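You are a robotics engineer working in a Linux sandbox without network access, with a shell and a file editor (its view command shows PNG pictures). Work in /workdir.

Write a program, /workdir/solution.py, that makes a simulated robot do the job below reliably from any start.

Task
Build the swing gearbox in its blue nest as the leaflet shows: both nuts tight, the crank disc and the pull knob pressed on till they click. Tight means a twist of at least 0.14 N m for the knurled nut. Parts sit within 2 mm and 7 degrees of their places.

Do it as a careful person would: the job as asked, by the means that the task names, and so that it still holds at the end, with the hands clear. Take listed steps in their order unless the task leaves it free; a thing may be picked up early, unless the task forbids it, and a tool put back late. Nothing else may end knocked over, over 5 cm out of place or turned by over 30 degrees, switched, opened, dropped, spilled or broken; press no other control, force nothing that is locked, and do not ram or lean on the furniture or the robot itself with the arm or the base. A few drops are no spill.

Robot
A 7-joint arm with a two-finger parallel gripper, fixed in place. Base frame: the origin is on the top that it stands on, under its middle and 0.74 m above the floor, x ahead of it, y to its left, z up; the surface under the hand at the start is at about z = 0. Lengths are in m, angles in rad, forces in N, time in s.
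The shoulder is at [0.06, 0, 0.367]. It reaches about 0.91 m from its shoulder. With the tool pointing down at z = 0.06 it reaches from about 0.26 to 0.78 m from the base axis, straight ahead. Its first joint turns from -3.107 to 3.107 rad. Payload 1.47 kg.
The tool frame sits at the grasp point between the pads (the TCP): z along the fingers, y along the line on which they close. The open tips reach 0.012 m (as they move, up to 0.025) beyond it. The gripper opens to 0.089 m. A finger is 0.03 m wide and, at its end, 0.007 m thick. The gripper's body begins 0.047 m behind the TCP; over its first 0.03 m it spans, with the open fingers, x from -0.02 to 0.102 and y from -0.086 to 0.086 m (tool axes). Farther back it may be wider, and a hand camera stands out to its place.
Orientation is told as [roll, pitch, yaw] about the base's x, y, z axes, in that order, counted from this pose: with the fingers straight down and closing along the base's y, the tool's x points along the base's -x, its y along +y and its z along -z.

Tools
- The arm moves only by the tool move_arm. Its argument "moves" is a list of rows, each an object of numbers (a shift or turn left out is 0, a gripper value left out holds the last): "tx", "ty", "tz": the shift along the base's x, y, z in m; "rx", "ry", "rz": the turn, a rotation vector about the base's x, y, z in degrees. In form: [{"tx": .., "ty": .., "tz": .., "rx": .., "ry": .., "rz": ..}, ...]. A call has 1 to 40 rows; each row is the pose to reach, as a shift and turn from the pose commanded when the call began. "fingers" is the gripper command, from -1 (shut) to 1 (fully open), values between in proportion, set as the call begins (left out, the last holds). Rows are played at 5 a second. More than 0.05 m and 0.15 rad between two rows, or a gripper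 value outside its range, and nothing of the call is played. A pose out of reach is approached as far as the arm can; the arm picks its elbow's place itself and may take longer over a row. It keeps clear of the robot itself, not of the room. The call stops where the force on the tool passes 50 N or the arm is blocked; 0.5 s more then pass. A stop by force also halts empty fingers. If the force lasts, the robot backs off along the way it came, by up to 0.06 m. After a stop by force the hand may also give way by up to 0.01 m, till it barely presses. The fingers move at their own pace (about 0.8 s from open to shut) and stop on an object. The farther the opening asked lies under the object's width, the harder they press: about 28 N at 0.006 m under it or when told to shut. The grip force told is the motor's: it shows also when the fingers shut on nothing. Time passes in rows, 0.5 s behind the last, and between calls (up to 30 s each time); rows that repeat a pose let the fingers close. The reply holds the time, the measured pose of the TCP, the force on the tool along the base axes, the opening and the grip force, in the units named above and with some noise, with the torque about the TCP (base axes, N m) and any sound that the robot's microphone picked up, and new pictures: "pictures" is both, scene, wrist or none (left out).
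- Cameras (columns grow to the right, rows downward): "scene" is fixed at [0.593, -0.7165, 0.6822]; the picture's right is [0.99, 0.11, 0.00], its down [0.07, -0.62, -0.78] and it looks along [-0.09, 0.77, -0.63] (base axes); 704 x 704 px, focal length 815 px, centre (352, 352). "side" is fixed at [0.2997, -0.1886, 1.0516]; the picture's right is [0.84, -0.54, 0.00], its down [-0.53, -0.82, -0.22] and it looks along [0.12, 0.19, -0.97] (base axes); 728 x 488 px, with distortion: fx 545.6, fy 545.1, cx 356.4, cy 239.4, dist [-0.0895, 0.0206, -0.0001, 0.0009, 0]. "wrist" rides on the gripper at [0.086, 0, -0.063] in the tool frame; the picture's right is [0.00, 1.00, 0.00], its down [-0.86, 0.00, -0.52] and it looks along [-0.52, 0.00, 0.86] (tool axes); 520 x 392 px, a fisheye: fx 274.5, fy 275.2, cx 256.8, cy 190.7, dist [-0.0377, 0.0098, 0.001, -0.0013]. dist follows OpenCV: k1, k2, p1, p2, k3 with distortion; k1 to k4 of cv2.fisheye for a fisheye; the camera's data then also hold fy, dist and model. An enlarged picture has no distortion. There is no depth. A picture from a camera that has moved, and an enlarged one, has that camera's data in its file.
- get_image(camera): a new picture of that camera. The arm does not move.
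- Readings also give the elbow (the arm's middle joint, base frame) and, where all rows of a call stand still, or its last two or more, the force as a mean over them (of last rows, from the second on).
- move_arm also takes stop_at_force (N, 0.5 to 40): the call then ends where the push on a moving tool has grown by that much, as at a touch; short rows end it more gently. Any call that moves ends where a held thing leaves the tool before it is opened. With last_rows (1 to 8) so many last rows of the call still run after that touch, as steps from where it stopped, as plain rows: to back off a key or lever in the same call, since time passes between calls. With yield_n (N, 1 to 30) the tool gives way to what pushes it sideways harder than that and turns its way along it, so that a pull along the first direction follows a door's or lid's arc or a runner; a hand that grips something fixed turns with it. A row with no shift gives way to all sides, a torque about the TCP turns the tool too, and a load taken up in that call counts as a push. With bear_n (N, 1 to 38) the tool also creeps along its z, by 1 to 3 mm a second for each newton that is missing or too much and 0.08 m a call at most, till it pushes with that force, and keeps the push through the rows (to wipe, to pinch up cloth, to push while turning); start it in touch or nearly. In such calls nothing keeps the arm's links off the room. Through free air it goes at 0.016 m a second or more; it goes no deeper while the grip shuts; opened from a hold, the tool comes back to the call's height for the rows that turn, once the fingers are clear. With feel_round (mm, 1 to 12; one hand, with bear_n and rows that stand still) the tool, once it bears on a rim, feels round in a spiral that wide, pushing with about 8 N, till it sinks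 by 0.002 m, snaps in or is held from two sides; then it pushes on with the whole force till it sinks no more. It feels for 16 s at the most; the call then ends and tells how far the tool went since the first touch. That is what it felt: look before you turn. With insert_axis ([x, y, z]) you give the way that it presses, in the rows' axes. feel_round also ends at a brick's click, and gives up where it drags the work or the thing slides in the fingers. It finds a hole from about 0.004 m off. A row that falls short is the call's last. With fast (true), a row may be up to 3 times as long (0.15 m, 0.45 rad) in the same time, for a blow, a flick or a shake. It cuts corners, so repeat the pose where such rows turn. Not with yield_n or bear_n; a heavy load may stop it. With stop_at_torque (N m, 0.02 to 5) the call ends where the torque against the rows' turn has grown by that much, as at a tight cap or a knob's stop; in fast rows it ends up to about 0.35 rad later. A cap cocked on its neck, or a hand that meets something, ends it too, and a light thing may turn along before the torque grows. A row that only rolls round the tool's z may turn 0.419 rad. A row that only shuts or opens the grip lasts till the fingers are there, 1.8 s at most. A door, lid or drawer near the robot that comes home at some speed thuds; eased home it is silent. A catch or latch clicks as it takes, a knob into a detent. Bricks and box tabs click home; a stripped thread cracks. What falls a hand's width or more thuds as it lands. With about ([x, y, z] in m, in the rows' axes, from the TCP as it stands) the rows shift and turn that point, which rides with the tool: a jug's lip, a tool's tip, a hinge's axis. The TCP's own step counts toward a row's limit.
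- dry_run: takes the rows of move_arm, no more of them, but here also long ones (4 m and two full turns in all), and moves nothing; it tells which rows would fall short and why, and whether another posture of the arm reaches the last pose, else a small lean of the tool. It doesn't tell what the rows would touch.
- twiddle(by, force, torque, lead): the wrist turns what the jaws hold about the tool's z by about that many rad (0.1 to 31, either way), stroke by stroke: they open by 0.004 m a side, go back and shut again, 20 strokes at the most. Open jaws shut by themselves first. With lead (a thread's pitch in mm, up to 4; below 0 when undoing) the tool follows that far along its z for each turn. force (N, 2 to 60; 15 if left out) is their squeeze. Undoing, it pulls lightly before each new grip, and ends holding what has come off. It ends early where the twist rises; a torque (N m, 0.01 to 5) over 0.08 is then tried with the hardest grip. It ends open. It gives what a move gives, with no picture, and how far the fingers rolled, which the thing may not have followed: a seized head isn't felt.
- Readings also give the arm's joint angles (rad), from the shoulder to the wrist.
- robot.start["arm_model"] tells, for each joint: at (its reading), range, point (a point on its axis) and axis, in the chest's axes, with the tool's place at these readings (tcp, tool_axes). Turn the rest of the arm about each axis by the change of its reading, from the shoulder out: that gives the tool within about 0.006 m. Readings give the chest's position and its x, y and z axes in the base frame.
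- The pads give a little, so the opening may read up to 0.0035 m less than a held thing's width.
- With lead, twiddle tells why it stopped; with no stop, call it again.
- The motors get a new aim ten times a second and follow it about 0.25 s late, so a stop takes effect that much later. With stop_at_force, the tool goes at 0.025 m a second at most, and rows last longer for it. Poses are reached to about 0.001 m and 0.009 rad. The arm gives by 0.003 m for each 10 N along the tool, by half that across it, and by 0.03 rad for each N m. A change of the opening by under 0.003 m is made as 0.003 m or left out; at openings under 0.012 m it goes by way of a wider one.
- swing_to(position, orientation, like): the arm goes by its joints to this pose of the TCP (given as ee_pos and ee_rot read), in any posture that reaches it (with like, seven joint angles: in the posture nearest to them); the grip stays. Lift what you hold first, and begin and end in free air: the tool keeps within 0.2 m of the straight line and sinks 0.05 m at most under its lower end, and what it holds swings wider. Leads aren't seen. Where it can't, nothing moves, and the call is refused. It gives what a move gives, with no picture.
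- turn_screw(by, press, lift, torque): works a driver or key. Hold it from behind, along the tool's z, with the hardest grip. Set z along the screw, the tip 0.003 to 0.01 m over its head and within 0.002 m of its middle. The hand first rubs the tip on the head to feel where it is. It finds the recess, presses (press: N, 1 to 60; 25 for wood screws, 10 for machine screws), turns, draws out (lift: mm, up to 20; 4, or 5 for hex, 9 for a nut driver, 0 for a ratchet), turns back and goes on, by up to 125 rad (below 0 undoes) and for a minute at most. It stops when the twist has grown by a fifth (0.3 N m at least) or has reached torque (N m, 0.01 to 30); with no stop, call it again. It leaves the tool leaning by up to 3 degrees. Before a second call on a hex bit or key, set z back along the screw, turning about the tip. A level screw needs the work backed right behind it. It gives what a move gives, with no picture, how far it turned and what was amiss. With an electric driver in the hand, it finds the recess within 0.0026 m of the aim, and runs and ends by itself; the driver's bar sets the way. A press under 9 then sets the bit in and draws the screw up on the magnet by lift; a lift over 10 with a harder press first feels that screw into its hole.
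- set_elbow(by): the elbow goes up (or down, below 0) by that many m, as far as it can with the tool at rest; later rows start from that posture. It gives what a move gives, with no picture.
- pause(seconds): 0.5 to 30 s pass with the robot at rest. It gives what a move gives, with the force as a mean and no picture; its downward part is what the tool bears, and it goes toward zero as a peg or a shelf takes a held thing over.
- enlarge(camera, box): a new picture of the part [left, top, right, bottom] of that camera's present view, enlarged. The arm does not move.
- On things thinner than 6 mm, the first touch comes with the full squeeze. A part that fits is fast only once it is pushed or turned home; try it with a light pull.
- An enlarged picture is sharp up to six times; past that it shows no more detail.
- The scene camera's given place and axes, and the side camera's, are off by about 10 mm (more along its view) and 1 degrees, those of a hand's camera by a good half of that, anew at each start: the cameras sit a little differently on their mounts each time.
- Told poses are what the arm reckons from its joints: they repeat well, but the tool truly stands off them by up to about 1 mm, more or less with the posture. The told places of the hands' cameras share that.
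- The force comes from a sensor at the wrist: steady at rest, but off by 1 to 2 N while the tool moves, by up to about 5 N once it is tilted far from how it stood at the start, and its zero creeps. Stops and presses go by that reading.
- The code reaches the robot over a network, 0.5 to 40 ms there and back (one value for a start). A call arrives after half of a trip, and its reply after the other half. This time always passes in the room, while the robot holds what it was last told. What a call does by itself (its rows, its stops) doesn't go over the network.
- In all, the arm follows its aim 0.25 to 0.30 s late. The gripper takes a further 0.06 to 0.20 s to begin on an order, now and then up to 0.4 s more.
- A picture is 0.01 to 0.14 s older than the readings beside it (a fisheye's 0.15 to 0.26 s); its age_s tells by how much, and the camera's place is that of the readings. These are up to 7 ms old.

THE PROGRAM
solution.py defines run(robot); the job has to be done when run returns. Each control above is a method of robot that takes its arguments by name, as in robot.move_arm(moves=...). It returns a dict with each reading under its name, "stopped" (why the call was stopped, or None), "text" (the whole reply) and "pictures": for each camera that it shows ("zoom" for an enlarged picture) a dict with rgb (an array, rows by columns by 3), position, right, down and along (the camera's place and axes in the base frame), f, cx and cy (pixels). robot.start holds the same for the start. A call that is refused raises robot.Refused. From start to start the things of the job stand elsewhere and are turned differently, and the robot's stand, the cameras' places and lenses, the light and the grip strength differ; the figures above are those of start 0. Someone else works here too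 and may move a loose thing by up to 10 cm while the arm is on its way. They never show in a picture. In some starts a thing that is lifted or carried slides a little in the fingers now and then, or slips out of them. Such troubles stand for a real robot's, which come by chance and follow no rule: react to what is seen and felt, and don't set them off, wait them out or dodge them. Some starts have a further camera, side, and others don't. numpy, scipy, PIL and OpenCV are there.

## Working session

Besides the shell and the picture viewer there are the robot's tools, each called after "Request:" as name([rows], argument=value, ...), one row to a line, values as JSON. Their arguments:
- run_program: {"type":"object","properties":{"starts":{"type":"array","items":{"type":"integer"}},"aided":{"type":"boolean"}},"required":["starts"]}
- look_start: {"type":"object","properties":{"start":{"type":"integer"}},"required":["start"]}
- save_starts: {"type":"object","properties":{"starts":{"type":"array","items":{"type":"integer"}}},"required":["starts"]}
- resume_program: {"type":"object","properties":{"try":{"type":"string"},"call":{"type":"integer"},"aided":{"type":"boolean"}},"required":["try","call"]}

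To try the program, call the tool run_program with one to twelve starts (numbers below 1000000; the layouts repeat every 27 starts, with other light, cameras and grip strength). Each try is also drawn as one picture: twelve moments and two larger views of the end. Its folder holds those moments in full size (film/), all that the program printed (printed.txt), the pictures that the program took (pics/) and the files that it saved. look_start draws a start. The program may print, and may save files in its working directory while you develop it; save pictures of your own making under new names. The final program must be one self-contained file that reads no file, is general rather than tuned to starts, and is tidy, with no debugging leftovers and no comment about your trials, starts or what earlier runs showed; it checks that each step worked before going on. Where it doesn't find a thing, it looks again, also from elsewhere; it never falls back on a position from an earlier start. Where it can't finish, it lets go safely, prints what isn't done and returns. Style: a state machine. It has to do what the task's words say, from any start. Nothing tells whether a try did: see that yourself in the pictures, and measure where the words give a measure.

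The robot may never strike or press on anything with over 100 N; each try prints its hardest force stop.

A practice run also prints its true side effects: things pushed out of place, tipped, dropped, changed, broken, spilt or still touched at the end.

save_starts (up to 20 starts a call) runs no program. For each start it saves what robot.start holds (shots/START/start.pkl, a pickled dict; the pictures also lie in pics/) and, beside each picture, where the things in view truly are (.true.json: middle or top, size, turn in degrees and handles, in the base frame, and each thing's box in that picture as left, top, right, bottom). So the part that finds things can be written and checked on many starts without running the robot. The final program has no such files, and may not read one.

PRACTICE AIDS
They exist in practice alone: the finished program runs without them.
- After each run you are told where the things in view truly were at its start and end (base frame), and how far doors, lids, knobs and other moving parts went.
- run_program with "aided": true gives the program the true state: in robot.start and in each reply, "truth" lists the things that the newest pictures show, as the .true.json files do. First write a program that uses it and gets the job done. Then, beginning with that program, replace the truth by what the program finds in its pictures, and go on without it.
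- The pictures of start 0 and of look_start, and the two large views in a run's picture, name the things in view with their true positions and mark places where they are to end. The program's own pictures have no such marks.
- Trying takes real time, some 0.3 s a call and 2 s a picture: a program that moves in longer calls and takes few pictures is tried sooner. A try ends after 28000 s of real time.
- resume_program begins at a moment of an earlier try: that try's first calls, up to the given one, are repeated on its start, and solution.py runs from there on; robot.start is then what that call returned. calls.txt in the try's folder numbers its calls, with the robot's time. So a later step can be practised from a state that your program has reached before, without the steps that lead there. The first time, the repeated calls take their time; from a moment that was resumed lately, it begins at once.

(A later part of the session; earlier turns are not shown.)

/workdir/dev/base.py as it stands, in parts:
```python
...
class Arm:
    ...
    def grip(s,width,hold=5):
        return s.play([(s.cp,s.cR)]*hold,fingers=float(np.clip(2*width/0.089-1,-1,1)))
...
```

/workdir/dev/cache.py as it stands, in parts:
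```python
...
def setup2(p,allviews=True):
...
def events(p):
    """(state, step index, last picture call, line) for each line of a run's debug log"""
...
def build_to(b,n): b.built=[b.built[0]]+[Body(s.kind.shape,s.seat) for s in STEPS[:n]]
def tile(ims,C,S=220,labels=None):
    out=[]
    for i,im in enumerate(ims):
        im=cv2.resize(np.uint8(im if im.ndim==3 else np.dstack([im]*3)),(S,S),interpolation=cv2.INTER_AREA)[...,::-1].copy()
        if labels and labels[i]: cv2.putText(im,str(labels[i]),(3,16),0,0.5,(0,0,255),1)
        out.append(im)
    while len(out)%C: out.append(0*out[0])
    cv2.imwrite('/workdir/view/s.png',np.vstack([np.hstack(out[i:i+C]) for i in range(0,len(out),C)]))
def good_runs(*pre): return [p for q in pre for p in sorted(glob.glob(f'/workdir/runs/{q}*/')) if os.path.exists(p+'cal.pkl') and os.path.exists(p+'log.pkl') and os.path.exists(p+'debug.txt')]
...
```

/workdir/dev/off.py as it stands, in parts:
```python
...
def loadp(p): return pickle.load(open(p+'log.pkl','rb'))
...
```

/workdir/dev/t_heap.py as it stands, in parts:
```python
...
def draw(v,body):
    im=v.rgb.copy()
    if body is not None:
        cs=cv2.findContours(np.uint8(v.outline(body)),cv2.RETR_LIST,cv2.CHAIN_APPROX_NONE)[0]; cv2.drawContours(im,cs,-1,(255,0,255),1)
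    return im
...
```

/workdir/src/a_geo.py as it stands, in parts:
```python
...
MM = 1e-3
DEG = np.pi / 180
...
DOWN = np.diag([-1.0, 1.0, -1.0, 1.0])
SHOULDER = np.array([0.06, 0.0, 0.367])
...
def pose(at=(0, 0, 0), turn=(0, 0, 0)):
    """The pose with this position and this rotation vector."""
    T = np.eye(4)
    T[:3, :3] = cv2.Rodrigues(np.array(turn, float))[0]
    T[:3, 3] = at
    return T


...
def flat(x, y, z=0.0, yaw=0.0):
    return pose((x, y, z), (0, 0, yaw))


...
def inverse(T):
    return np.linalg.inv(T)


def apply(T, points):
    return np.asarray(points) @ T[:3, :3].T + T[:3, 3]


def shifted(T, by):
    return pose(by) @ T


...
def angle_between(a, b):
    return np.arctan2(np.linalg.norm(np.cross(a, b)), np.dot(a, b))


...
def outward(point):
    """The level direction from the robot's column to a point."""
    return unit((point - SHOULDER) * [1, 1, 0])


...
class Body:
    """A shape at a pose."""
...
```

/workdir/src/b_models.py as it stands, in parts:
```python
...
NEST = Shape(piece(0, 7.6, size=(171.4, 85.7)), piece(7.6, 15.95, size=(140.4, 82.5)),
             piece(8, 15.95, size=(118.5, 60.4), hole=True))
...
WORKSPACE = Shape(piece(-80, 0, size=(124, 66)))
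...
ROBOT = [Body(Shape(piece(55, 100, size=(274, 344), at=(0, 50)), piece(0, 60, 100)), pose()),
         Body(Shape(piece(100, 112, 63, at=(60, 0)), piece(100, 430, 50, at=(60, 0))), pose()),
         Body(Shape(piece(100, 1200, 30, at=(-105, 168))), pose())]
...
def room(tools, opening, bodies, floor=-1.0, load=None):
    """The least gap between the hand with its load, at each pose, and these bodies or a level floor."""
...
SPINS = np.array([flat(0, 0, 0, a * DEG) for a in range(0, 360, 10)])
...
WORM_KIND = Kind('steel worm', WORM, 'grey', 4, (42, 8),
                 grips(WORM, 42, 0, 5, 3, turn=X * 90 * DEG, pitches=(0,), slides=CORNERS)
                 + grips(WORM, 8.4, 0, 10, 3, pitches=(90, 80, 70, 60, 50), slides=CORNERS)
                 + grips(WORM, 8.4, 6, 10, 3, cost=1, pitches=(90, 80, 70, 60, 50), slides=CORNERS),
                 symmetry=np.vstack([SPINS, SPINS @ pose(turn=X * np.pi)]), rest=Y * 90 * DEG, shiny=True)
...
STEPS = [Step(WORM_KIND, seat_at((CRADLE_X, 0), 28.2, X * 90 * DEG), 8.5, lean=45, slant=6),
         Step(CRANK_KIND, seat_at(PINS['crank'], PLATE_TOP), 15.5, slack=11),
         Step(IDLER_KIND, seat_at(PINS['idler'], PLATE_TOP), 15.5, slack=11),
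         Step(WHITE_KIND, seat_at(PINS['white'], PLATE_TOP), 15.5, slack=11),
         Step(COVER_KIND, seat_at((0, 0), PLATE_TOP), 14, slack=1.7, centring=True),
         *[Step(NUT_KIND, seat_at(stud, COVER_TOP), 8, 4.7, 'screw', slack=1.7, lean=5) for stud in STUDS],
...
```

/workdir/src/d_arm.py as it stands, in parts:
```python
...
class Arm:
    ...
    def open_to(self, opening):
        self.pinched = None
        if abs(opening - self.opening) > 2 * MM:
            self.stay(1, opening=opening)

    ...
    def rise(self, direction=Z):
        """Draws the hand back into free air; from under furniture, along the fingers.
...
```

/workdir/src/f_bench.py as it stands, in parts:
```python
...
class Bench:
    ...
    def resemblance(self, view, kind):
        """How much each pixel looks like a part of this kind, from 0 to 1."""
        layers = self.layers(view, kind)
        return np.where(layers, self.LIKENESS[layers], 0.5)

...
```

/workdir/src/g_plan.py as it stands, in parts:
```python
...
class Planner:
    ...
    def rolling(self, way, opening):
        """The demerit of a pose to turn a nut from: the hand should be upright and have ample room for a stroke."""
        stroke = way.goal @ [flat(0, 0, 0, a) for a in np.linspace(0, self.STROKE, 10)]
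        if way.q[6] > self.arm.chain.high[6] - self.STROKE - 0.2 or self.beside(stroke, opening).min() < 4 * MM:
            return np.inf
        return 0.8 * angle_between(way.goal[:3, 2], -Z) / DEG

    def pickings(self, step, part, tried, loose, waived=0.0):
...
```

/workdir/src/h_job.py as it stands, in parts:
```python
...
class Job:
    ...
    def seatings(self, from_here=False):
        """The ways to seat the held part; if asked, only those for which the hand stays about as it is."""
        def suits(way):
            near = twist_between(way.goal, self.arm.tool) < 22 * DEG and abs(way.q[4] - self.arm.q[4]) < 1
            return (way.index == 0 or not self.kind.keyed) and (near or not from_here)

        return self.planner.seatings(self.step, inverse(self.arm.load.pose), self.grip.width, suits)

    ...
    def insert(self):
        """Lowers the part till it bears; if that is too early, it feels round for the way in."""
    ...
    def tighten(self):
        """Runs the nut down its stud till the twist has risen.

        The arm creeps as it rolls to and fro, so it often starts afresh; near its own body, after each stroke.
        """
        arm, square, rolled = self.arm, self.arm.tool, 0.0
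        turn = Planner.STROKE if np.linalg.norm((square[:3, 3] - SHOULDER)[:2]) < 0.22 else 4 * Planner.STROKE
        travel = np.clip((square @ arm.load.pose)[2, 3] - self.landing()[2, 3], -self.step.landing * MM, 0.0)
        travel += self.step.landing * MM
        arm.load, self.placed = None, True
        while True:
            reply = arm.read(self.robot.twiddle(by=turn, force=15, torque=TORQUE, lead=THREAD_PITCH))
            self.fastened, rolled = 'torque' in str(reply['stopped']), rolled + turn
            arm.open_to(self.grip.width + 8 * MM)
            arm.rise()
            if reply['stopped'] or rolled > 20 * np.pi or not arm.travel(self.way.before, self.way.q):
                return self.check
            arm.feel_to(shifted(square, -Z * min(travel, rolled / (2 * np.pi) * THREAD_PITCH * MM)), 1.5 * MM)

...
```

```bash
cd /workdir && cat > dev/t_margin2.py <<'E'
from dev.cache import *
for s,ns in (('042_start440',(4,5)),('031_start418',(3,5,7))):
    p=R(s); j,V=setup2(p); b=j.bench; j.arm.floor=0.04; j.arm.work=[Body(WORKSPACE,shifted(b.nest.pose,0.05*Z))]
    P0=b.plate.copy(); N0=b.nest.pose.copy(); print(s)
    for n in ns:
        step=STEPS[n]; build_to(b,n); k=step.kind; G=[g for g in sorted(k.grips,key=lambda g:g.cost) if g.pitch<step.lean*DEG][:40]; out=[]
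        for d in (0,3,6,10):
            sh=-outward(P0[:3,3])*d*MM*(1 if P0[0,3]<0.5 else -1)
            b.plate=shifted(P0,sh); b.nest=Body(NEST,shifted(N0,sh))
            W=[(g,w) for g in G for w in j.planner.seatings(step,g.tool,g.width)]
            if W:
                g,w=min(W,key=lambda x:x[1].cost+x[0].cost); sl=angle_between((w.goal@inverse(g.tool))[:3,2],(b.plate@step.seat)[:3,2])/DEG
                out.append(f'{len(W):3d} c{w.cost:5.1f} p{g.pitch/DEG:.0f} s{min(sl,180-sl):.1f} r{room([w.goal],g.width+7*MM,ROBOT)[0]/MM:3.0f}')
                if n==5 and d==0: print(w.q)
            else: out.append('  none             ')
        print('  ',k.name[:10].ljust(10),' | '.join(out))
E
./py -m dev.t_margin2; ls dev/t_tw*; cat dev/t_tw3.py 2>/dev/null | head -30
```

```text
042_start440
   cover       76 c  1.7 p8 s0.0 r 15 |  53 c  2.1 p8 s0.0 r 12 |  47 c  2.5 p8 s0.0 r 10 |  38 c  4.0 p22 s0.0 r 11
[-1.14  0.16  0.44  2.75  2.86 -0.25 -0.53]
   knurled nu 202 c  0.6 p0 s0.0 r 23 |  72 c  2.9 p3 s0.0 r 25 |  19 c  6.8 p3 s1.5 r 21 |   none             
031_start418
   white gear  79 c  0.5 p8 s0.0 r574 |  50 c  0.5 p8 s0.0 r577 |  56 c  0.6 p8 s0.0 r580 |  40 c  0.7 p8 s0.0 r584
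[ 0.13  1.29  0.    0.71  0.01  1.09 -0.17]
   knurled nu 111 c  2.7 p3 s0.0 r573 |  38 c  2.8 p3 s0.0 r576 |  26 c  3.0 p3 s0.0 r579 |  39 c  7.0 p3 s1.5 r555
   pull knob  264 c  0.7 p8 s0.0 r593 | 229 c  0.8 p8 s0.0 r596 | 209 c  0.7 p14 s0.0 r589 | 170 c  0.8 p14 s0.0 r593
dev/t_tw.py
dev/t_tw2.py
dev/t_tw3.py
import pickle,numpy as np
np.set_printoptions(precision=2,suppress=True,linewidth=170)
rows=pickle.load(open('dev/tw.pkl','rb')); cur=None; K="joints allow a turn about the tool's z of"; seen=set()
for r in rows:
    if r[2]<0.215 or r[5]==5:
        if r[0]!=cur: cur=r[0]; L=pickle.load(open(f'runs/{cur}/log.pkl','rb'))
        a=L[r[1]-1][2].get(K); key=(cur,str(a),r[5],round(r[6]/3))
        if key in seen: continue
        seen.add(key); print(r[0][-3:],r[1],'R%.3f by%.1f rolled%.1f n%d t%.0f d%.1f'%r[2:8],a,r[8][[2,4,6]],r[9][[2,4,6]],r[10][:9])
```

```bash
cd /workdir && cat > dev/t_tw4.py <<'E'
from dev.cache import *
K="joints allow a turn about the tool's z of"
def T_of(r): return pose(r['ee_pos'], Rotation.from_euler('xyz', r['ee_rot']).as_rotvec()) @ DOWN
rows=[]
for p in good_runs('02','03','04'):
    s=int(p.split('_start')[1][:-1])
    if s%27 not in (5,6,7,8,10,11,15,18,24): continue
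    L=loadp(p); seen={}
    for i,(n,k,r) in enumerate(L):
        if n=='twiddle' and 'ee_pos' in r:
            a=next(x for _,_,x in L[i-1::-1] if 'ee_pos' in x); T=T_of(a); key=(round(T[0,3]*50),round(T[1,3]*50))
            d=np.linalg.norm(np.array(r['ee_pos'][:2])-a['ee_pos'][:2])/MM
            rolls=np.array([flat(0,0,0,x) for x in np.arange(0,3.6,0.1)])
            rm=room(T@rolls,0.025,ROBOT[1:2])/MM; r0=room(T@rolls,0.025,ROBOT[:1])/MM
            e=seen.setdefault(key,[s%27,p[-13:-1],round(np.linalg.norm((T[:3,3]-SHOULDER)[:2]),3),k['by'],a.get(K),np.array(a['joint angles'])[[2,4,6]],round(rm[:24].min()),round(rm.min()),round(r0[:24].min()),round(r0.min()),[]])
            e[-1].append(round(d,1))
    rows+=seen.values()
pickle.dump(rows,open('dev/tw4.pkl','wb'))
for e in sorted(rows,key=lambda e:e[2]):
    if e[2]<0.225: print(*e[:-1],max(e[-1]),len(e[-1]))
E
./py -m dev.t_tw4
```

```text
8 023_start116 0.179 2.3 [3.84, -2.094] [ 0.32  2.77 -0.4 ] 19 19 7 7 3.0 17
8 031_start413 0.179 2.3 [3.665, -2.793] [ 0.16  2.83 -0.46] 21 21 8 8 2.5 17
8 042_start440 0.18 2.3 [3.84, -2.269] [ 0.31  2.77 -0.39] 21 21 10 10 1.0 17
8 032_start386 0.181 2.3 [6.109, -1.047] [ 0.46  2.63 -2.51] 58 20 8 8 1.7 17
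6 031_start411 0.185 2.3 [1.396, -2.269] [ 0.26  2.84 -1.3 ] 22 22 22 22 1.3 17
6 042_start438 0.187 2.3 [1.396, -1.222] [-0.33 -2.81 -2.13] 23 23 22 22 1.3 17
11 023_start119 0.206 2.3 [5.934, -1.571] [-0.35 -2.85 -1.75] 40 40 17 17 1.6 17
11 030_start362 0.207 2.3 [4.363, -2.967] [ 0.29  2.75 -0.89] 40 40 17 17 1.9 17
10 030_start388 0.207 2.3 [5.061, -2.443] [-0.35 -2.78 -0.82] 42 42 18 18 2.0 17
11 030_start389 0.207 2.3 [6.109, -1.571] [-0.32 -2.82 -1.81] 41 41 18 18 1.1 17
5 023_start113 0.222 9.2 [5.585, -1.92] [-0.32 -2.81 -1.36] 55 55 47 47 2.1 5
5 031_start410 0.222 9.2 [4.538, -2.967] [-0.36 -2.71 -0.47] 53 53 46 46 1.1 5
15 030_start393 0.223 9.2 [5.411, -2.094] [-0.33 -2.81 -1.16] 56 56 21 21 2.1 5
```

```bash
cd /workdir && cat > /tmp/e.py <<'E'
import sys; sys.path.insert(0,'dev'); from sub import sub
sub('g_plan.py',[("""        return 0.8 * angle_between(way.goal[:3, 2], -Z) / DEG
""","""        by_column = room(stroke[3:] @ SPINS[3], opening, ROBOT[1:2]).min()
        return 0.8 * angle_between(way.goal[:3, 2], -Z) / DEG + 0.25 * max(0.0, 40 - by_column / MM)
""")])
sub('h_job.py',[("""            arm.open_to(self.grip.width + 8 * MM)
            arm.rise()
            if reply['stopped']""","""            arm.open_to(max(self.grip.width, arm.opening * (reply['gripper_force'] > 5)) + 8 * MM)
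            arm.rise()
            if reply['stopped']""")])
E
python /tmp/e.py; cat > dev/t_roll.py <<'E'
from dev.cache import *
for s in ('042_start440','042_start438','030_start389','030_start388','031_start410'):
    p=R(s); j,V=setup2(p); b=j.bench; j.arm.floor=0.04; j.arm.work=[Body(WORKSPACE,shifted(b.nest.pose,0.05*Z))]
    step=STEPS[5]; build_to(b,5); k=step.kind; G=[g for g in sorted(k.grips,key=lambda g:g.cost) if g.pitch<step.lean*DEG][:40]
    W=sorted([(g,w) for g in G for w in j.planner.seatings(step,g.tool,g.width)],key=lambda x:x[1].cost+x[0].cost)
    rolls=np.array([flat(0,0,0,x) for x in np.arange(0,3.6,0.5)])
    print(s,len(W))
    for g,w in W[:40:10]: print('  ',round(w.cost,1),round(g.pitch/DEG),w.q,np.round(room(w.goal@rolls,0.025,ROBOT[1:2])/MM),np.round(room(w.goal@rolls[:6],0.025,ROBOT[:1]).min()/MM))
E
./py -m dev.t_roll; cat src/f_bench.py
```

```text
042_start440 202
   0.7 0 [-1.14  0.16  0.44  2.75  2.86 -0.25  0.17] [22. 24. 54. 57. 57. 67. 60. 57.] 8.0
   1.4 0 [-0.49  0.16 -0.44  2.75 -2.86 -0.25 -1.12] [50. 23. 24. 52. 58. 57. 66. 61.] 8.0
   3.7 3 [-0.33  0.23 -0.54  2.71 -2.86 -0.28 -1.05] [52. 25. 26. 55. 60. 59. 69. 65.] 10.0
   3.2 3 [-0.44  0.22 -0.46  2.7  -2.86 -0.3  -0.56] [27. 30. 58. 61. 61. 71. 66. 63.] 10.0
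042_start438 386
   0.5 0 [ 0.36  0.19 -0.37  2.73 -2.86 -0.25  0.01] [32. 66. 63. 64. 77. 66. 66. 77.] 24.0
   0.5 0 [ 0.38  0.18 -0.39  2.73 -2.86 -0.25  0.01] [33. 67. 64. 65. 77. 66. 66. 78.] 25.0
   0.6 0 [-0.19  0.18  0.39  2.73  2.86 -0.25 -0.29] [50. 26. 31. 63. 64. 64. 75. 67.] 25.0
   0.5 0 [ 0.41  0.18 -0.42  2.73 -2.86 -0.26 -0.17] [28. 54. 65. 64. 71. 70. 64. 73.] 25.0
030_start389 386
   0.5 0 [-1.09  0.23  0.35  2.66  2.86 -0.28 -0.52] [83. 50. 41. 63. 86. 83. 88. 92.] 17.0
   0.5 0 [-0.59  0.23 -0.35  2.66 -2.86 -0.28 -1.6 ] [84. 72. 44. 45. 74. 84. 83. 92.] 17.0
   0.7 0 [-1.2   0.24  0.5   2.67  2.73 -0.28 -2.81] [85. 87. 94. 83. 83. 79. 47. 42.] 18.0
   1.4 0 [-0.59  0.23 -0.35  2.66 -2.86 -0.28 -2.47] [88. 83. 86. 62. 41. 50. 84. 83.] 17.0
030_start388 384
   0.5 0 [ 0.41  0.23  0.34  2.66  2.86 -0.27 -0.36] [71. 43. 44. 74. 83. 83. 92. 87.] 16.0
   0.5 0 [ 0.9   0.23 -0.34  2.66 -2.86 -0.27 -1.44] [86. 60. 40. 51. 86. 83. 84. 97.] 16.0
   0.6 0 [ 0.9   0.23 -0.34  2.66 -2.86 -0.27 -2.66] [93. 83. 83. 76. 45. 42. 69. 84.] 17.0
   1.2 0 [ 0.41  0.23  0.34  2.66  2.86 -0.27 -1.24] [83. 86. 62. 40. 50. 84. 83. 84.] 16.0
031_start410 396
   0.5 0 [ 0.29  0.26 -0.33  2.6  -2.86 -0.3  -1.85] [ 99. 104.  70.  54.  70. 104.  99. 101.] 47.0
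   0.5 0 [-0.18  0.26  0.33  2.6   2.86 -0.3  -1.14] [ 99. 104.  70.  54.  70. 104.  99. 101.] 47.0
   0.5 0 [-0.18  0.26  0.33  2.6   2.86 -0.3  -2.71] [ 99. 107. 103.  99. 103.  74.  55.  66.] 61.0
   1.1 0 [-0.18  0.26  0.33  2.6   2.86 -0.3  -1.67] [102.  99. 104.  71.  55.  69. 105.  99.] 47.0


# ---------------------------------------------------------------- the bench

def hull_of(mask):
    """The convex hull of a mask's larger patches."""
    points = cv2.findNonZero(cv2.erode(np.uint8(mask), np.ones((5, 5))))
    hull = np.zeros(mask.shape, np.uint8)
    return (hull if points is None else cv2.fillConvexPoly(hull, cv2.convexHull(points), 1)) > 0


def grown(mask, pixels):
    """A mask, grown (or shrunk, below 0) by so many pixels."""
    if pixels < 0:
        return ~grown(~mask, -pixels)
    return cv2.distanceTransform(np.uint8(~mask), cv2.DIST_L2, 3) <= pixels


def weighed(image, stencil):
    return cv2.filter2D(image, -1, stencil, borderType=cv2.BORDER_REPLICATE)


def likeness_of(body, view, image):
    """How well a part's outline is filled with what resembles it in the image, and set off from what is round it."""
    outline, pixels = view.outline(body), MM * view.scale(body.middle)
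    inside, band = grown(outline, -0.5 * pixels), grown(outline, 3.5 * pixels) & ~grown(outline, pixels)
    unlabelled = body.shape is COVER and view.sample(view.clear() & ~view.mask('red'), apply(body.pose, ON_LABEL)).all()
    return image[inside].mean() - image[band].mean() if inside.any() and band.any() and not unlabelled else 0.0


def tumbled(guesses, views, images):
    """A part near the best of the guesses, any way up, so that its outline covers what resembles it in the images."""
    gains = [(image - 0.4) / view.scale(guesses[0].middle) ** 2 for view, image in zip(views, images)]
    random = np.random.default_rng(0)

    def merit(trial):
        return sum(gain[view.outline(trial)].sum() for view, gain in zip(views, gains))

    def jolted(trial, shift, turn):
        T = turned(trial.pose, random.normal(0, turn, 3), trial.points.mean(0))
        return Body(trial.shape, shifted(T, random.normal(0, shift, 3)))

    def improved(best, shift, turn):
        most = merit(best)
        for share in np.geomspace(1, 0.1, 150):
            trial = jolted(best, share * shift, share * turn)
            best, most = max((best, most), (trial, merit(trial)), key=lambda item: item[1])
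        return best

    body = improved(max(guesses, key=merit), 8 * MM, 0)
    starts = [body] * 3 + sorted((jolted(body, 0, 1.5) for _ in range(200)), key=merit)[-8:]
    return sorted((improved(start, 4 * MM, 15 * DEG) for start in starts), key=merit)[-5:]


class Bench:
    """The nest and the racks, what has been built so far, and a map of the loose things round them."""

    CELL = 2 * MM
    CORNER = np.array([-0.6, -0.5])
    LIKENESS = np.float32([0, 0, 0.45, 1])      # of the four layers to the part that is sought

    def __init__(self, nest, plate, furniture):
        self.nest, self.racks, self.furniture = Body(NEST, nest), Body(RACKS, nest), furniture
        self.plate = plate
        self.built = [Body(PLATE, pose())]      # in the plate's frame
        xs, ys = np.meshgrid(*[np.arange(low, -low, self.CELL) for low in self.CORNER])
        self.grid = apply(nest, np.dstack([xs, ys, 0 * xs]))
        self.taken = np.ones(xs.shape, bool)    # cells that have not been seen to be free
        self.gaps = np.zeros(xs.shape)

    def assembly(self, plate=None):
        return [Body(body.shape, (self.plate if plate is None else plate) @ body.pose) for body in self.built]

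    def fixtures(self):
        return [self.nest, self.racks, *self.assembly()]

    def surface(self, points):
        """The height of what a part would rest on under these points; thin pins do not count."""
        heights = np.arange(0.5, 40) * MM
        columns = (np.asarray(points) * [1, 1, 0])[..., None, None, :] + np.outer(heights, Z)
        columns = columns + np.array([X, -X, Y, -Y])[:, None] * 2.6 * MM
        solid = np.any([body.distance(columns) < 0 for body in self.fixtures()], 0)
        return np.where(solid, heights + 0.5 * MM, 0).max(-1).min(-1)

    def settled(self, body):
        """The body as it would come to rest from there, tipping over any edge under it."""
        points = body.points[::3]
        arms = points - body.middle
        best = linprog([1, 0, 0], -np.c_[np.ones(len(arms)), arms[:, 1], -arms[:, 0]],
                       points[:, 2] - self.surface(points), bounds=[(None, None), (-0.45, 0.45), (-0.45, 0.45)]).x
        return Body(body.shape, shifted(turned(body.pose, np.r_[best[1:], 0], body.middle), best[0] * Z))

    def sunk(self, body):
        """How deep a body reaches into what is under it; below 0 if it floats."""
        points = body.points[::3]
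        return np.max(self.surface(points) - points[:, 2])

    def rested(self, body, view):
        """The body, moved along the line of sight till it just touches what is under it."""
        sight, lack = body.middle - view.eye[:3, 3], self.sunk(body)
        return Body(body.shape, shifted(body.pose, sight / sight[2] * lack)) if abs(lack) < 8 * MM else body

    def layers(self, view, kind):
        """For each pixel: 0 hidden, 1 background, 2 some loose thing, 3 a loose thing of this kind's colour."""
        alike = view.mask(kind.colour) & view.clear([Body(RACK_POSTS, self.nest.pose)])
        gearbox = ~view.clear(self.assembly())
        background = view.mask('mat') | (view.mask('blue') & ~view.clear([self.nest])) | self.bare_racks(view)
        twins = [LABEL] * (kind.colour == 'red') + [body for body in self.built if body.shape is kind.shape]
        twins = [Body(body.shape, self.plate @ body.pose) for body in twins]
        free = view.clear(ROBOT + self.furniture[:2] + twins) & hull_of(background)
        if kind is COVER_KIND:
            alike &= ~gearbox
        else:
            if kind.colour in ('grey', 'white'):
                alike = np.where(gearbox, view.mask('grey') & self.unlike_plate(view, kind), alike)
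            background = np.where(grown(gearbox, -4), ~alike, background | (gearbox & ~alike))
        return np.uint8(free) * (1 + ~background + (~background & alike))

    def bare_racks(self, view):
        """The pixels of the cream racks, less those of a white or grey part, which is bluer in the same shade."""
        blue = view.tint[..., 1] - 0.05 * view.tint[..., 2]
        cream = view.mask('cream') & view.clear() & ~view.clear([self.racks])
        return cream & (blue < max(0.06, np.percentile(blue[cream], 70) + 0.025)) if cream.any() else cream

    def unlike_plate(self, view, kind):
        """Where a colourless part stands out from the grey plate: steel is rougher to look at, white is warmer."""
        plate, *parts = self.assembly()
        bare, pixels = view.outline(plate) & view.clear(parts) & view.mask('grey'), MM * view.scale(plate.middle)
        red, blue, light = np.moveaxis(view.tint, -1, 0)
        if not bare.any():
            return bare
        if kind.shiny:
            rough = np.abs(light - cv2.GaussianBlur(light, (0, 0), 0.7 * pixels)) > 0.035
            return grown(grown(rough, 1.5 * pixels), -3 * pixels)
        warmth = cv2.GaussianBlur(red - blue, (0, 0), 0.6 * pixels)
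        return warmth > np.median(warmth[bare]) + 0.055

    def note(self, view, part=None):
        """Brings the map up to date with a view; the part that is about to be taken is left out."""
        layers = self.layers(view, COVER_KIND)
        bulky = cv2.blur(np.float32(layers > 1), (1 + int(16 * MM * view.scale(self.racks.middle)),) * 2) > 0.35
        known = ~view.clear([self.nest, *self.assembly()]) | (~view.clear([self.racks]) & ~bulky)
        if part is not None:
            known |= grown(view.outline(part), 3 * MM * view.scale(part.middle))
        layers[known & view.clear()] = 1
        seen = view.sample(layers, self.grid + 3 * MM * Z)
        loose = cv2.morphologyEx(np.uint8(seen > 1), cv2.MORPH_OPEN, np.ones((3, 3)))
        self.taken = np.where(seen > 0, loose > 0, self.taken)
        self.gaps = (cv2.distanceTransform(np.uint8(~self.taken), cv2.DIST_L2, 5) - 0.5) * self.CELL

    def distance(self, points):
        """The distance from points to the loose things on the map."""
        cells = np.rint((apply(inverse(self.nest.pose), points)[..., :2] - self.CORNER) / self.CELL).astype(int)
        column, row = np.moveaxis(np.clip(cells, 0, np.array(self.gaps.shape[::-1]) - 1), -1, 0)
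        return np.maximum(self.gaps[row, column], points[..., 2] - Arm.CLUTTER + 3 * MM)

    def stencils(self, outline):
        """For each turn of an outline on the grid: the turn, its inside and a band round it."""
        half = int(np.linalg.norm(outline) * MM / 2 / self.CELL) + 6
        u, v = np.meshgrid(*[np.arange(-half, half + 1) * self.CELL / MM] * 2)
        for yaw in np.arange(0, np.pi, 10 * DEG if len(outline) > 1 else np.pi):
            a, b = u * np.cos(yaw) + v * np.sin(yaw), v * np.cos(yaw) - u * np.sin(yaw)
            out = np.hypot(a, b) - outline[0] / 2
            if len(outline) > 1:
                out = np.maximum(np.abs(a) - outline[0] / 2, np.abs(b) - outline[1] / 2)
            yield yaw, *[np.float32(mask / mask.sum()) for mask in (out < -0.5, (out > 2.5) & (out < 9))]

    def leads(self, kind, views, least):
        """The places where these views show something at least so like a part of this kind, best first."""
        layers = np.array([view.sample(self.layers(view, kind), self.grid + kind.face * MM * Z) for view in views])
        count = (layers > 0).sum(0)
        like = np.float32(self.LIKENESS[layers].sum(0) / np.maximum(count, 1))
        inner, outer = np.where(count, like, np.float32(0.2)), np.where(count, like, np.float32(0.3))
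        yaws, scores = zip(*[(yaw, weighed(inner, inside) - weighed(outer, band))
                             for yaw, inside, band in self.stencils(kind.outline)])
        score, turn, found = np.max(scores, 0), np.argmax(scores, 0), []
        while len(found) < 4 and score.max() > least:
            cell = np.unravel_index(score.argmax(), score.shape)
            point = self.grid[cell]
            found.append(flat(*point[:2], self.surface(point), yaw_of(self.nest.pose) + yaws[turn[cell]]))
            score[np.linalg.norm(self.grid - point, axis=2) < 0.8 * kind.outline[0] * MM] = 0
        return found

    def resemblance(self, view, kind):
        """How much each pixel looks like a part of this kind, from 0 to 1."""
        layers = self.layers(view, kind)
        return np.where(layers, self.LIKENESS[layers], 0.5)

    def identify(self, kind, place, views, disturbed):
        """The part, in the pose that best explains what the views show at a place; or None.

        Unless it has been disturbed, or fits badly, it is taken to be the right way up.
        """
        def tried(body, shift, rise, tilt, handicap):
            yaw = 5 * DEG if kind.keyed or angle_between(body.pose[:3, 2], Z) > 20 * DEG else 0
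            body, support = fit_body(by_label(body, views), pictures, np.array([shift, shift, rise]) * MM,
                                     (tilt * DEG, tilt * DEG, yaw), self.fixtures())
            likeness = min(likeness_of(body, view, image) for view, image in zip(views, images))
            handicap += 0.025 * len(views) * np.clip(self.sunk(body) / MM - 1.2, 0, 6)
            return support + likeness - handicap, support, likeness, body

        def in_sight(spot, tilt):
            """The part at rest as on that spot, but moved level into the first view's line of sight of the place."""
            body = kind.lying(spot, tilt)
            bulk, seen = body.points.mean(0), views[0].project(np.r_[place[:2, 3], kind.face * MM])
            return Body(body.shape, shifted(body.pose, views[0].ground(seen, bulk[2]) - bulk))

        images = [self.resemblance(view, kind) for view in views]
        pictures = [view.silhouette(image == 1) if kind.shiny else view for view, image in zip(views, images)]
        trials = [tried(kind.lying(place), 2.5, 0.7, 0.2, 0)]
        settled = self.settled(trials[0][-1])
        if kind.tilt(settled.pose) > 2 * DEG or gap_between(settled.pose, trials[0][-1].pose) > 2.5 * MM:
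            trials.append(tried(settled, 1.5, 1.5, 3, 0))
        if disturbed or max(trial[0] for trial in trials) < 1.2:
            trials += [tried(in_sight(place @ spin, tilt), 3, 1, 2, 0.02 if disturbed else 0.1)
                       for tilt in kind.falls for spin in SPINS[::36 if tilt == 180 else 2]]
        loose = [trial[-1] for trial in sorted(trials, key=lambda trial: -trial[0])[:3]]
        if disturbed and len(views) > 2:
            loose += tumbled([in_sight(flat(0, 0, z * MM, yaw_of(place)), 0) for z in range(0, 50, 5)], views, images)
        trials += [tried(body, 2.5, 3, 7, 0.26 / len(views)) for body in loose]
        _, support, likeness, body = max(trials, key=lambda trial: trial[0] - (trial[-1].points[:, 2].min() < -8 * MM))
        debug('identify', kind.name, [np.round(t[1:3], 2).tolist() for t in trials[:3]], len(trials), round(support, 2), round(likeness, 2), body.middle, round(kind.tilt(body.pose) / DEG))
        if support + likeness < 0.9 + 0.15 * kind.shiny or support + 3 * likeness < 1.8:
            return None
        body = by_pin(by_label(body, views), views[-1])
        if len(views) == 1:
            return self.rested(body, views[0])
        return Body(body.shape, shifted(body.pose, Z * max(0.0, -body.points[:, 2].min())))

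    def sight(self, view, blockers=()):
        """The poses of the plate and the nest as this view has them; notes how the plate now lies in the nest."""
        def moved(x):
            return shifted(turned(pose(), x[3:6], self.nest.middle), x[:3]), self.plate @ flat(x[6], x[7], 0, x[8])

        def scene(x):
            drift, plate = moved(x)
            return [(view, view.eye, Body(b.shape, drift @ b.pose)) for b in (self.nest, *self.assembly(plate))]

        spread = np.r_[[MM] * 3, [0.15 * DEG] * 3, 0.7 * MM, 0.7 * MM, 0.5 * DEG]
        x, support = fit(scene, spread, [*blockers, self.nest, *self.assembly()])
        debug('sight', round(support, 2), np.round(x / np.r_[[MM] * 3, [DEG] * 3, MM, MM, DEG], 2))
        if support < 0.25:
            raise Trouble('the nest was not seen well')
        drift, self.plate = moved(x)
        return drift @ self.plate, drift @ self.nest.pose
```

```bash
cd /workdir && cat dev/t_439.py | head -20; grep -n -E "^identify|^TROUBLE" runs/042_start439/debug.txt | head -24 | cut -c1-200; cat runs/04*_start443/printed.txt | uniq -c; ls runs/04*_start443; cat dev/t_414.py
```

```text
from dev.cache import *
import dev.off as O
p=R('042_start439'); j,V=setup2(p); b=j.bench; k=WORM_KIND
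print(j.eyes.trim[:3,3]*1000)
ims=[];lab=[]
for c in (41,110):
    ids=[i for i in range(c+1) if j.L[i][0]=='enlarge'][-3:]
    vs=[V(i) for i in ids]
    for i,v in zip(ids,vs):
        ld=b.leads(k,[v],0.3); part=b.identify(k,ld[0],[v],False) if ld else None
        print(i,[(l[:3,3]*1000,round(yaw_of(l)/DEG)) for l in ld],None if part is None else (part.middle*1000,part.pose[:3,2]))
        ims.append(draw(v,[b.nest]+[part]*(part is not None),k=1)[...,::-1]); lab.append(i)
tile(ims,3,380,lab)
19:identify steel worm [[0.89, 0.81], [0.81, 0.8], [0.81, 0.81]] 4 0.81 0.8 [ 0.219 -0.316  0.007] 15
29:identify steel worm [[0.7, 0.31], [0.67, 0.27], [0.68, 0.24]] 4 0.67 0.27 [ 0.22  -0.316  0.007] 15
30:TROUBLE the steel worm is no longer seen where it was
48:identify steel worm [[0.48, 0.25], [0.38, -0.1], [0.49, -0.16]] 9 0.35 0.22 [ 0.223 -0.312  0.011] 5
49:identify steel worm [[0.73, 0.0], [0.38, -0.01], [0.39, -0.18]] 9 0.38 -0.01 [ 0.23  -0.254  0.024] 2
60:identify steel worm [[0.2, 0.28], [0.27, 0.28]] 2 0.2 0.28 [ 0.312 -0.113  0.004] 0
61:identify steel worm [[0.79, 0.15], [0.72, 0.33], [0.75, 0.37]] 4 0.72 0.33 [ 0.245 -0.062  0.01 ] 7
65:identify steel worm [[0.12, 0.25], [0.11, 0.24]] 2 0.12 0.25 [0.175 0.176 0.004] 0
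70:identify steel worm [[0.3, 0.5], [0.39, 0.48]] 2 0.3 0.5 [ 0.09  -0.554  0.004] 0
71:identify steel worm [[0.41, 0.35], [0.41, 0.35]] 2 0.41 0.35 [ 0.048 -0.554  0.004] 0
72:identify steel worm [[0.12, 0.19], [0.14, 0.19]] 2 0.12 0.19 [ 0.091 -0.518  0.004] 0
84:identify steel worm [[0.18, 0.23], [0.21, 0.24]] 2 0.18 0.23 [0.168 0.164 0.004] 0
97:identify steel worm [[0.1, 0.21], [0.09, 0.21]] 2 0.1 0.21 [0.172 0.174 0.004] 0
106:identify steel worm [[0.2, 0.24], [0.21, 0.24], [0.17, 0.18]] 7 0.2 0.24 [ 0.296 -0.109  0.004] 0
107:identify steel worm [[0.44, -0.1], [0.41, -0.28], [0.35, -0.08]] 7 0.44 -0.1 [ 0.244 -0.065  0.003] 0
116:identify steel worm [[0.37, 0.46], [0.39, 0.49]] 2 0.37 0.46 [ 0.093 -0.546  0.004] 0
117:identify steel worm [[0.27, 0.48], [0.34, 0.37]] 2 0.27 0.48 [ 0.058 -0.574  0.004] 0
118:identify steel worm [[0.38, 0.36], [0.41, 0.36]] 2 0.38 0.36 [ 0.008 -0.482  0.004] 0
126:identify steel worm [[0.61, 0.01], [0.45, 0.01], [0.64, 0.01]] 9 0.61 0.01 [ 0.217 -0.159  0.014] 0
127:identify steel worm [[0.0, -0.03], [0.0, -0.03], [0.0, -0.03]] 7 0.0 -0.03 [ 0.24  -0.133  0.004] 0
128:identify steel worm [[0.13, 0.0], [0.18, 0.0], [0.26, 0.0]] 7 0.3 0.0 [ 0.299 -0.124  0.032] 2
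136:identify steel worm [[0.5, -0.07], [0.37, -0.1], [0.46, -0.13]] 9 0.37 -0.1 [ 0.222 -0.313  0.007] 19
145:identify steel worm [[0.34, 0.38], [0.34, 0.38]] 2 0.34 0.38 [-0.008 -0.542  0.004] 0
146:identify steel worm [[0.35, 0.37], [0.34, 0.37]] 2 0.35 0.37 [ 0.019 -0.486  0.004] 0
      1 carry: stopped on the way: the held thing left the tool; the commanded pose is now the measured one
      1 check: the knurled nut does not sit in its place
     14 approach: there is no way to take the knurled nut
      1 grasp: the fingers did not close on the knurled nut
      3 approach: there is no way to take the knurled nut
      1 Not done: knurled nut, knurled nut, pull knob, crank disc
calls.txt
film
film.png
pics
printed.txt
solution.py
from dev.cache import *
import dev.off as O
p=R('031_start414'); j,V=setup2(p); b=j.bench; k=WORM_KIND; j.arm.floor=0.04; j.arm.work=[Body(WORKSPACE,shifted(b.nest.pose,0.05*Z))]
vs=[V(32)]
part=b.identify(k,b.leads(k,vs[:1],0.3)[0],vs,True); b.note(vs[0],part)
leaf=j.arm.furniture[1].pose
print(apply(inverse(leaf),part.middle)*1000, (inverse(leaf)@part.pose)[:3,2])
out=[]
for g in WORM_KIND.grips:
    goals=part.pose@k.symmetry@g.tool; ok=-goals[:,2,2]>np.cos(70*DEG); goals=goals[ok]
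    if not len(goals): continue
    r=np.min([room(goals,g.width+s*MM,b.fixtures())*1000 for s in (0,9)],0)
    fl=np.min([room(goals,g.width+s*MM,[],0.)*1000 for s in (0,9)],0)
    each=[room(goals,g.width+9*MM,[f])*1000 for f in j.arm.furniture]
    for i,T in enumerate(goals):
        if fl[i]>0.7: out.append((min(e[i] for e in each),g.width,round(g.pitch/DEG),round(np.arccos(-T[2,2])/DEG),round(r[i],1),round(fl[i],1),[round(e[i],1) for e in each]))
for o in sorted(out,reverse=True)[:20]: print(o)
```

```bash
cd /workdir && grep -n -B3 "^STATE approach" runs/042_start439/debug.txt | grep identify | cut -c1-200 | head -8; cat > /tmp/t.py <<'E'
from dev.cache import *
p=R('042_start439'); j,V=setup2(p); b=j.bench; k=WORM_KIND; leaf=j.arm.furniture[1].pose
prev=None; ims=[]; lab=[]
for st,n,c,line in events(p):
    if line.startswith('STATE approach') and prev and prev[1].startswith('identify') and prev[2]=='find':
        m=np.array([float(x) for x in prev[1].split('[')[-1].split(']')[0].split()]); print(prev[0],apply(inverse(leaf),m)*1000)
        if len(ims)<4: v=V(prev[0]); ims.append(draw(v,j.arm.furniture[:2],k=1)[...,::-1]); ims.append(b.resemblance(v,k)*255); lab+=[prev[0]]*2
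    prev=(c,line,st)
tile(ims,4,380,lab)
E
cp /tmp/t.py dev/t_439b.py; ./py -m dev.t_439b | head -5
```

```text
19-identify steel worm [[0.89, 0.81], [0.81, 0.8], [0.81, 0.81]] 4 0.81 0.8 [ 0.219 -0.316  0.007] 15
170-identify steel worm [[0.74, 0.79], [0.69, 0.79], [0.7, 0.8]] 4 0.69 0.79 [ 0.223 -0.317  0.008] 17
215-identify black crank gear [[0.43, 0.99], [0.5, 0.98]] 2 0.43 0.99 [ 0.301 -0.112  0.019] 0
257-identify yellow idler gear [[0.71, 1.0], [0.74, 1.0], [0.75, 1.0]] 4 0.74 1.0 [ 0.373 -0.006  0.013] 0
262-identify yellow idler gear [[0.72, 0.95], [0.73, 0.95], [0.73, 0.95]] 4 0.73 0.95 [ 0.374 -0.007  0.014] 1
299-identify white gear [[0.6, 1.0], [0.69, 0.99]] 2 0.6 1.0 [0.174 0.167 0.019] 0
340-identify cover [[0.91, 0.97], [0.91, 0.97]] 2 0.91 0.97 [ 0.038 -0.525  0.015] 0
378-identify knurled nut [[0.74, 0.96], [0.82, 0.97]] 2 0.74 0.96 [ 0.324 -0.258  0.008] 0
16 [  46.5  -153.04    5.4 ]
136 [  47.13 -148.96    6.4 ]
165 [-164.15  -90.07   17.4 ]
192 [-276.3   -28.08   11.4 ]
218 [-430.35 -242.09   17.4 ]
```

View /workdir/view/s.png

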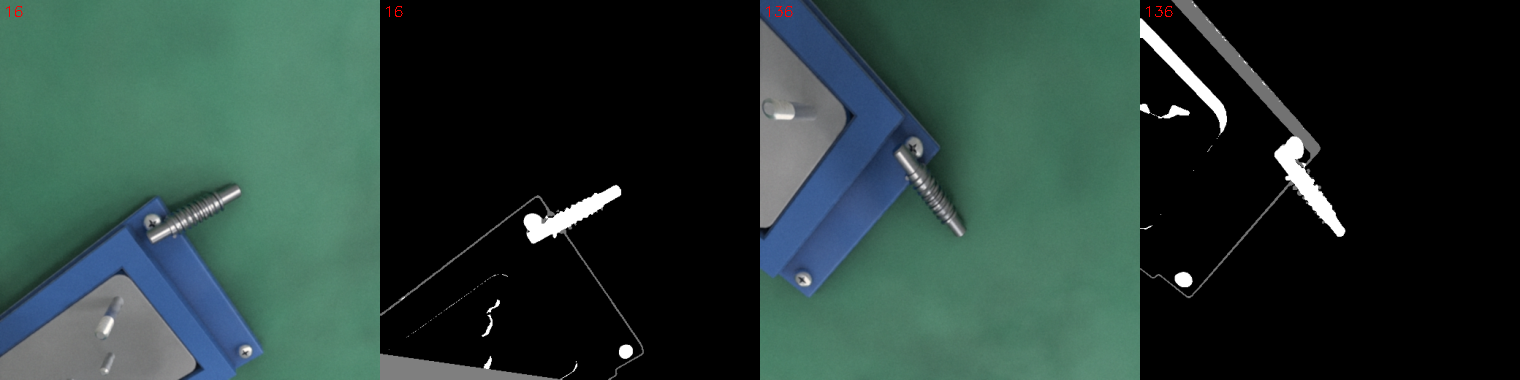

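```bash
cd /workdir && ls -d runs/*_start439 runs/*_start443; ls runs/040_start439/pics | grep -c png; ls runs/040_start439/pics | grep png | tail -4; ls runs/040_start443/pics | grep png | tail -3; grep -n "left the tool" runs/040_start443/calls.txt | cut -c1-160; sed -n '1,3p' runs/040_start443/calls.txt | cut -c1-200; cat > /tmp/t.py <<'E'
import cv2,glob,numpy as np
a=sorted(glob.glob('runs/040_start439/pics/*.png'))[-4:]+sorted(glob.glob('runs/040_start443/pics/*.png'))[-4:]
I=[cv2.resize(cv2.imread(f),(380,380)) for f in a]
cv2.imwrite('view/s.png',np.vstack([np.hstack(I[:4]),np.hstack(I[4:])]))
E
python /tmp/t.py; cat dev/r10.py; cat dev/r11.py
```

```text
runs/040_start439
runs/040_start443
runs/042_start439
248
978_zoom.png
986_zoom.png
997_zoom.png
998_wrist.png
485_zoom.png
488_zoom.png
491_zoom.png
1 0.9 s move_arm
2 4.8 s swing_to
3 8.7 s swing_to
def run(robot):
    arm = Arm(robot)
    arm.line(shifted(arm.aimed, Z * (0.32 - arm.aimed[2, 3])), opening=FULL_OPENING)
    r = arm.stay(3, pictures='both')
    spy = Spy(robot)
    spy.start = {**robot.start, **r}; spy.log = [('start', {}, dict(spy.start))]
    job = None
    try:
        job = Job(spy); job.steps = job.steps[:1]
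        job.run()
    except Exception:
        traceback.print_exc(); debug(traceback.format_exc())
    spy.save()
    if job and job.bench: pickle.dump((job.eyes.trim, job.bench.nest.pose, job.bench.plate, job.arm.furniture[1].pose), open('cal.pkl', 'wb'))
def run(robot):
    spy = Spy(robot); arm = Arm(spy); K="joints allow a turn about the tool's z of"
    def show():
        r = spy.get_image(camera='wrist')
        print([(t['name'], t['centre'], t['yaw'], t['tilt']) for t in r['truth'] if 'plate' in t['name'] or 'nut' in t['name']])
    allow = robot.start.get(K); print(allow, arm.q, arm.tool[:3,3]); square, q = arm.tool, arm.q
    arm.floor = 0.055
    for i in range(4):
        t = spy.log[-1][2]['clock']
        r = arm.read(spy.twiddle(by=allow[0] - 0.3, force=15, torque=TORQUE, lead=THREAD_PITCH))
        print(r['clock'] - t, r['fingers rolled'], r['strokes'], arm.q, (arm.tool - square)[:3, 3] / MM, r['stopped'], r['opening'])
        if r['stopped']: break
        arm.rise(); arm.travel(shifted(square, Z * (arm.tool - square)[2, 3]), q); arm.feel_to(square, 1.5 * MM)
    show()
```

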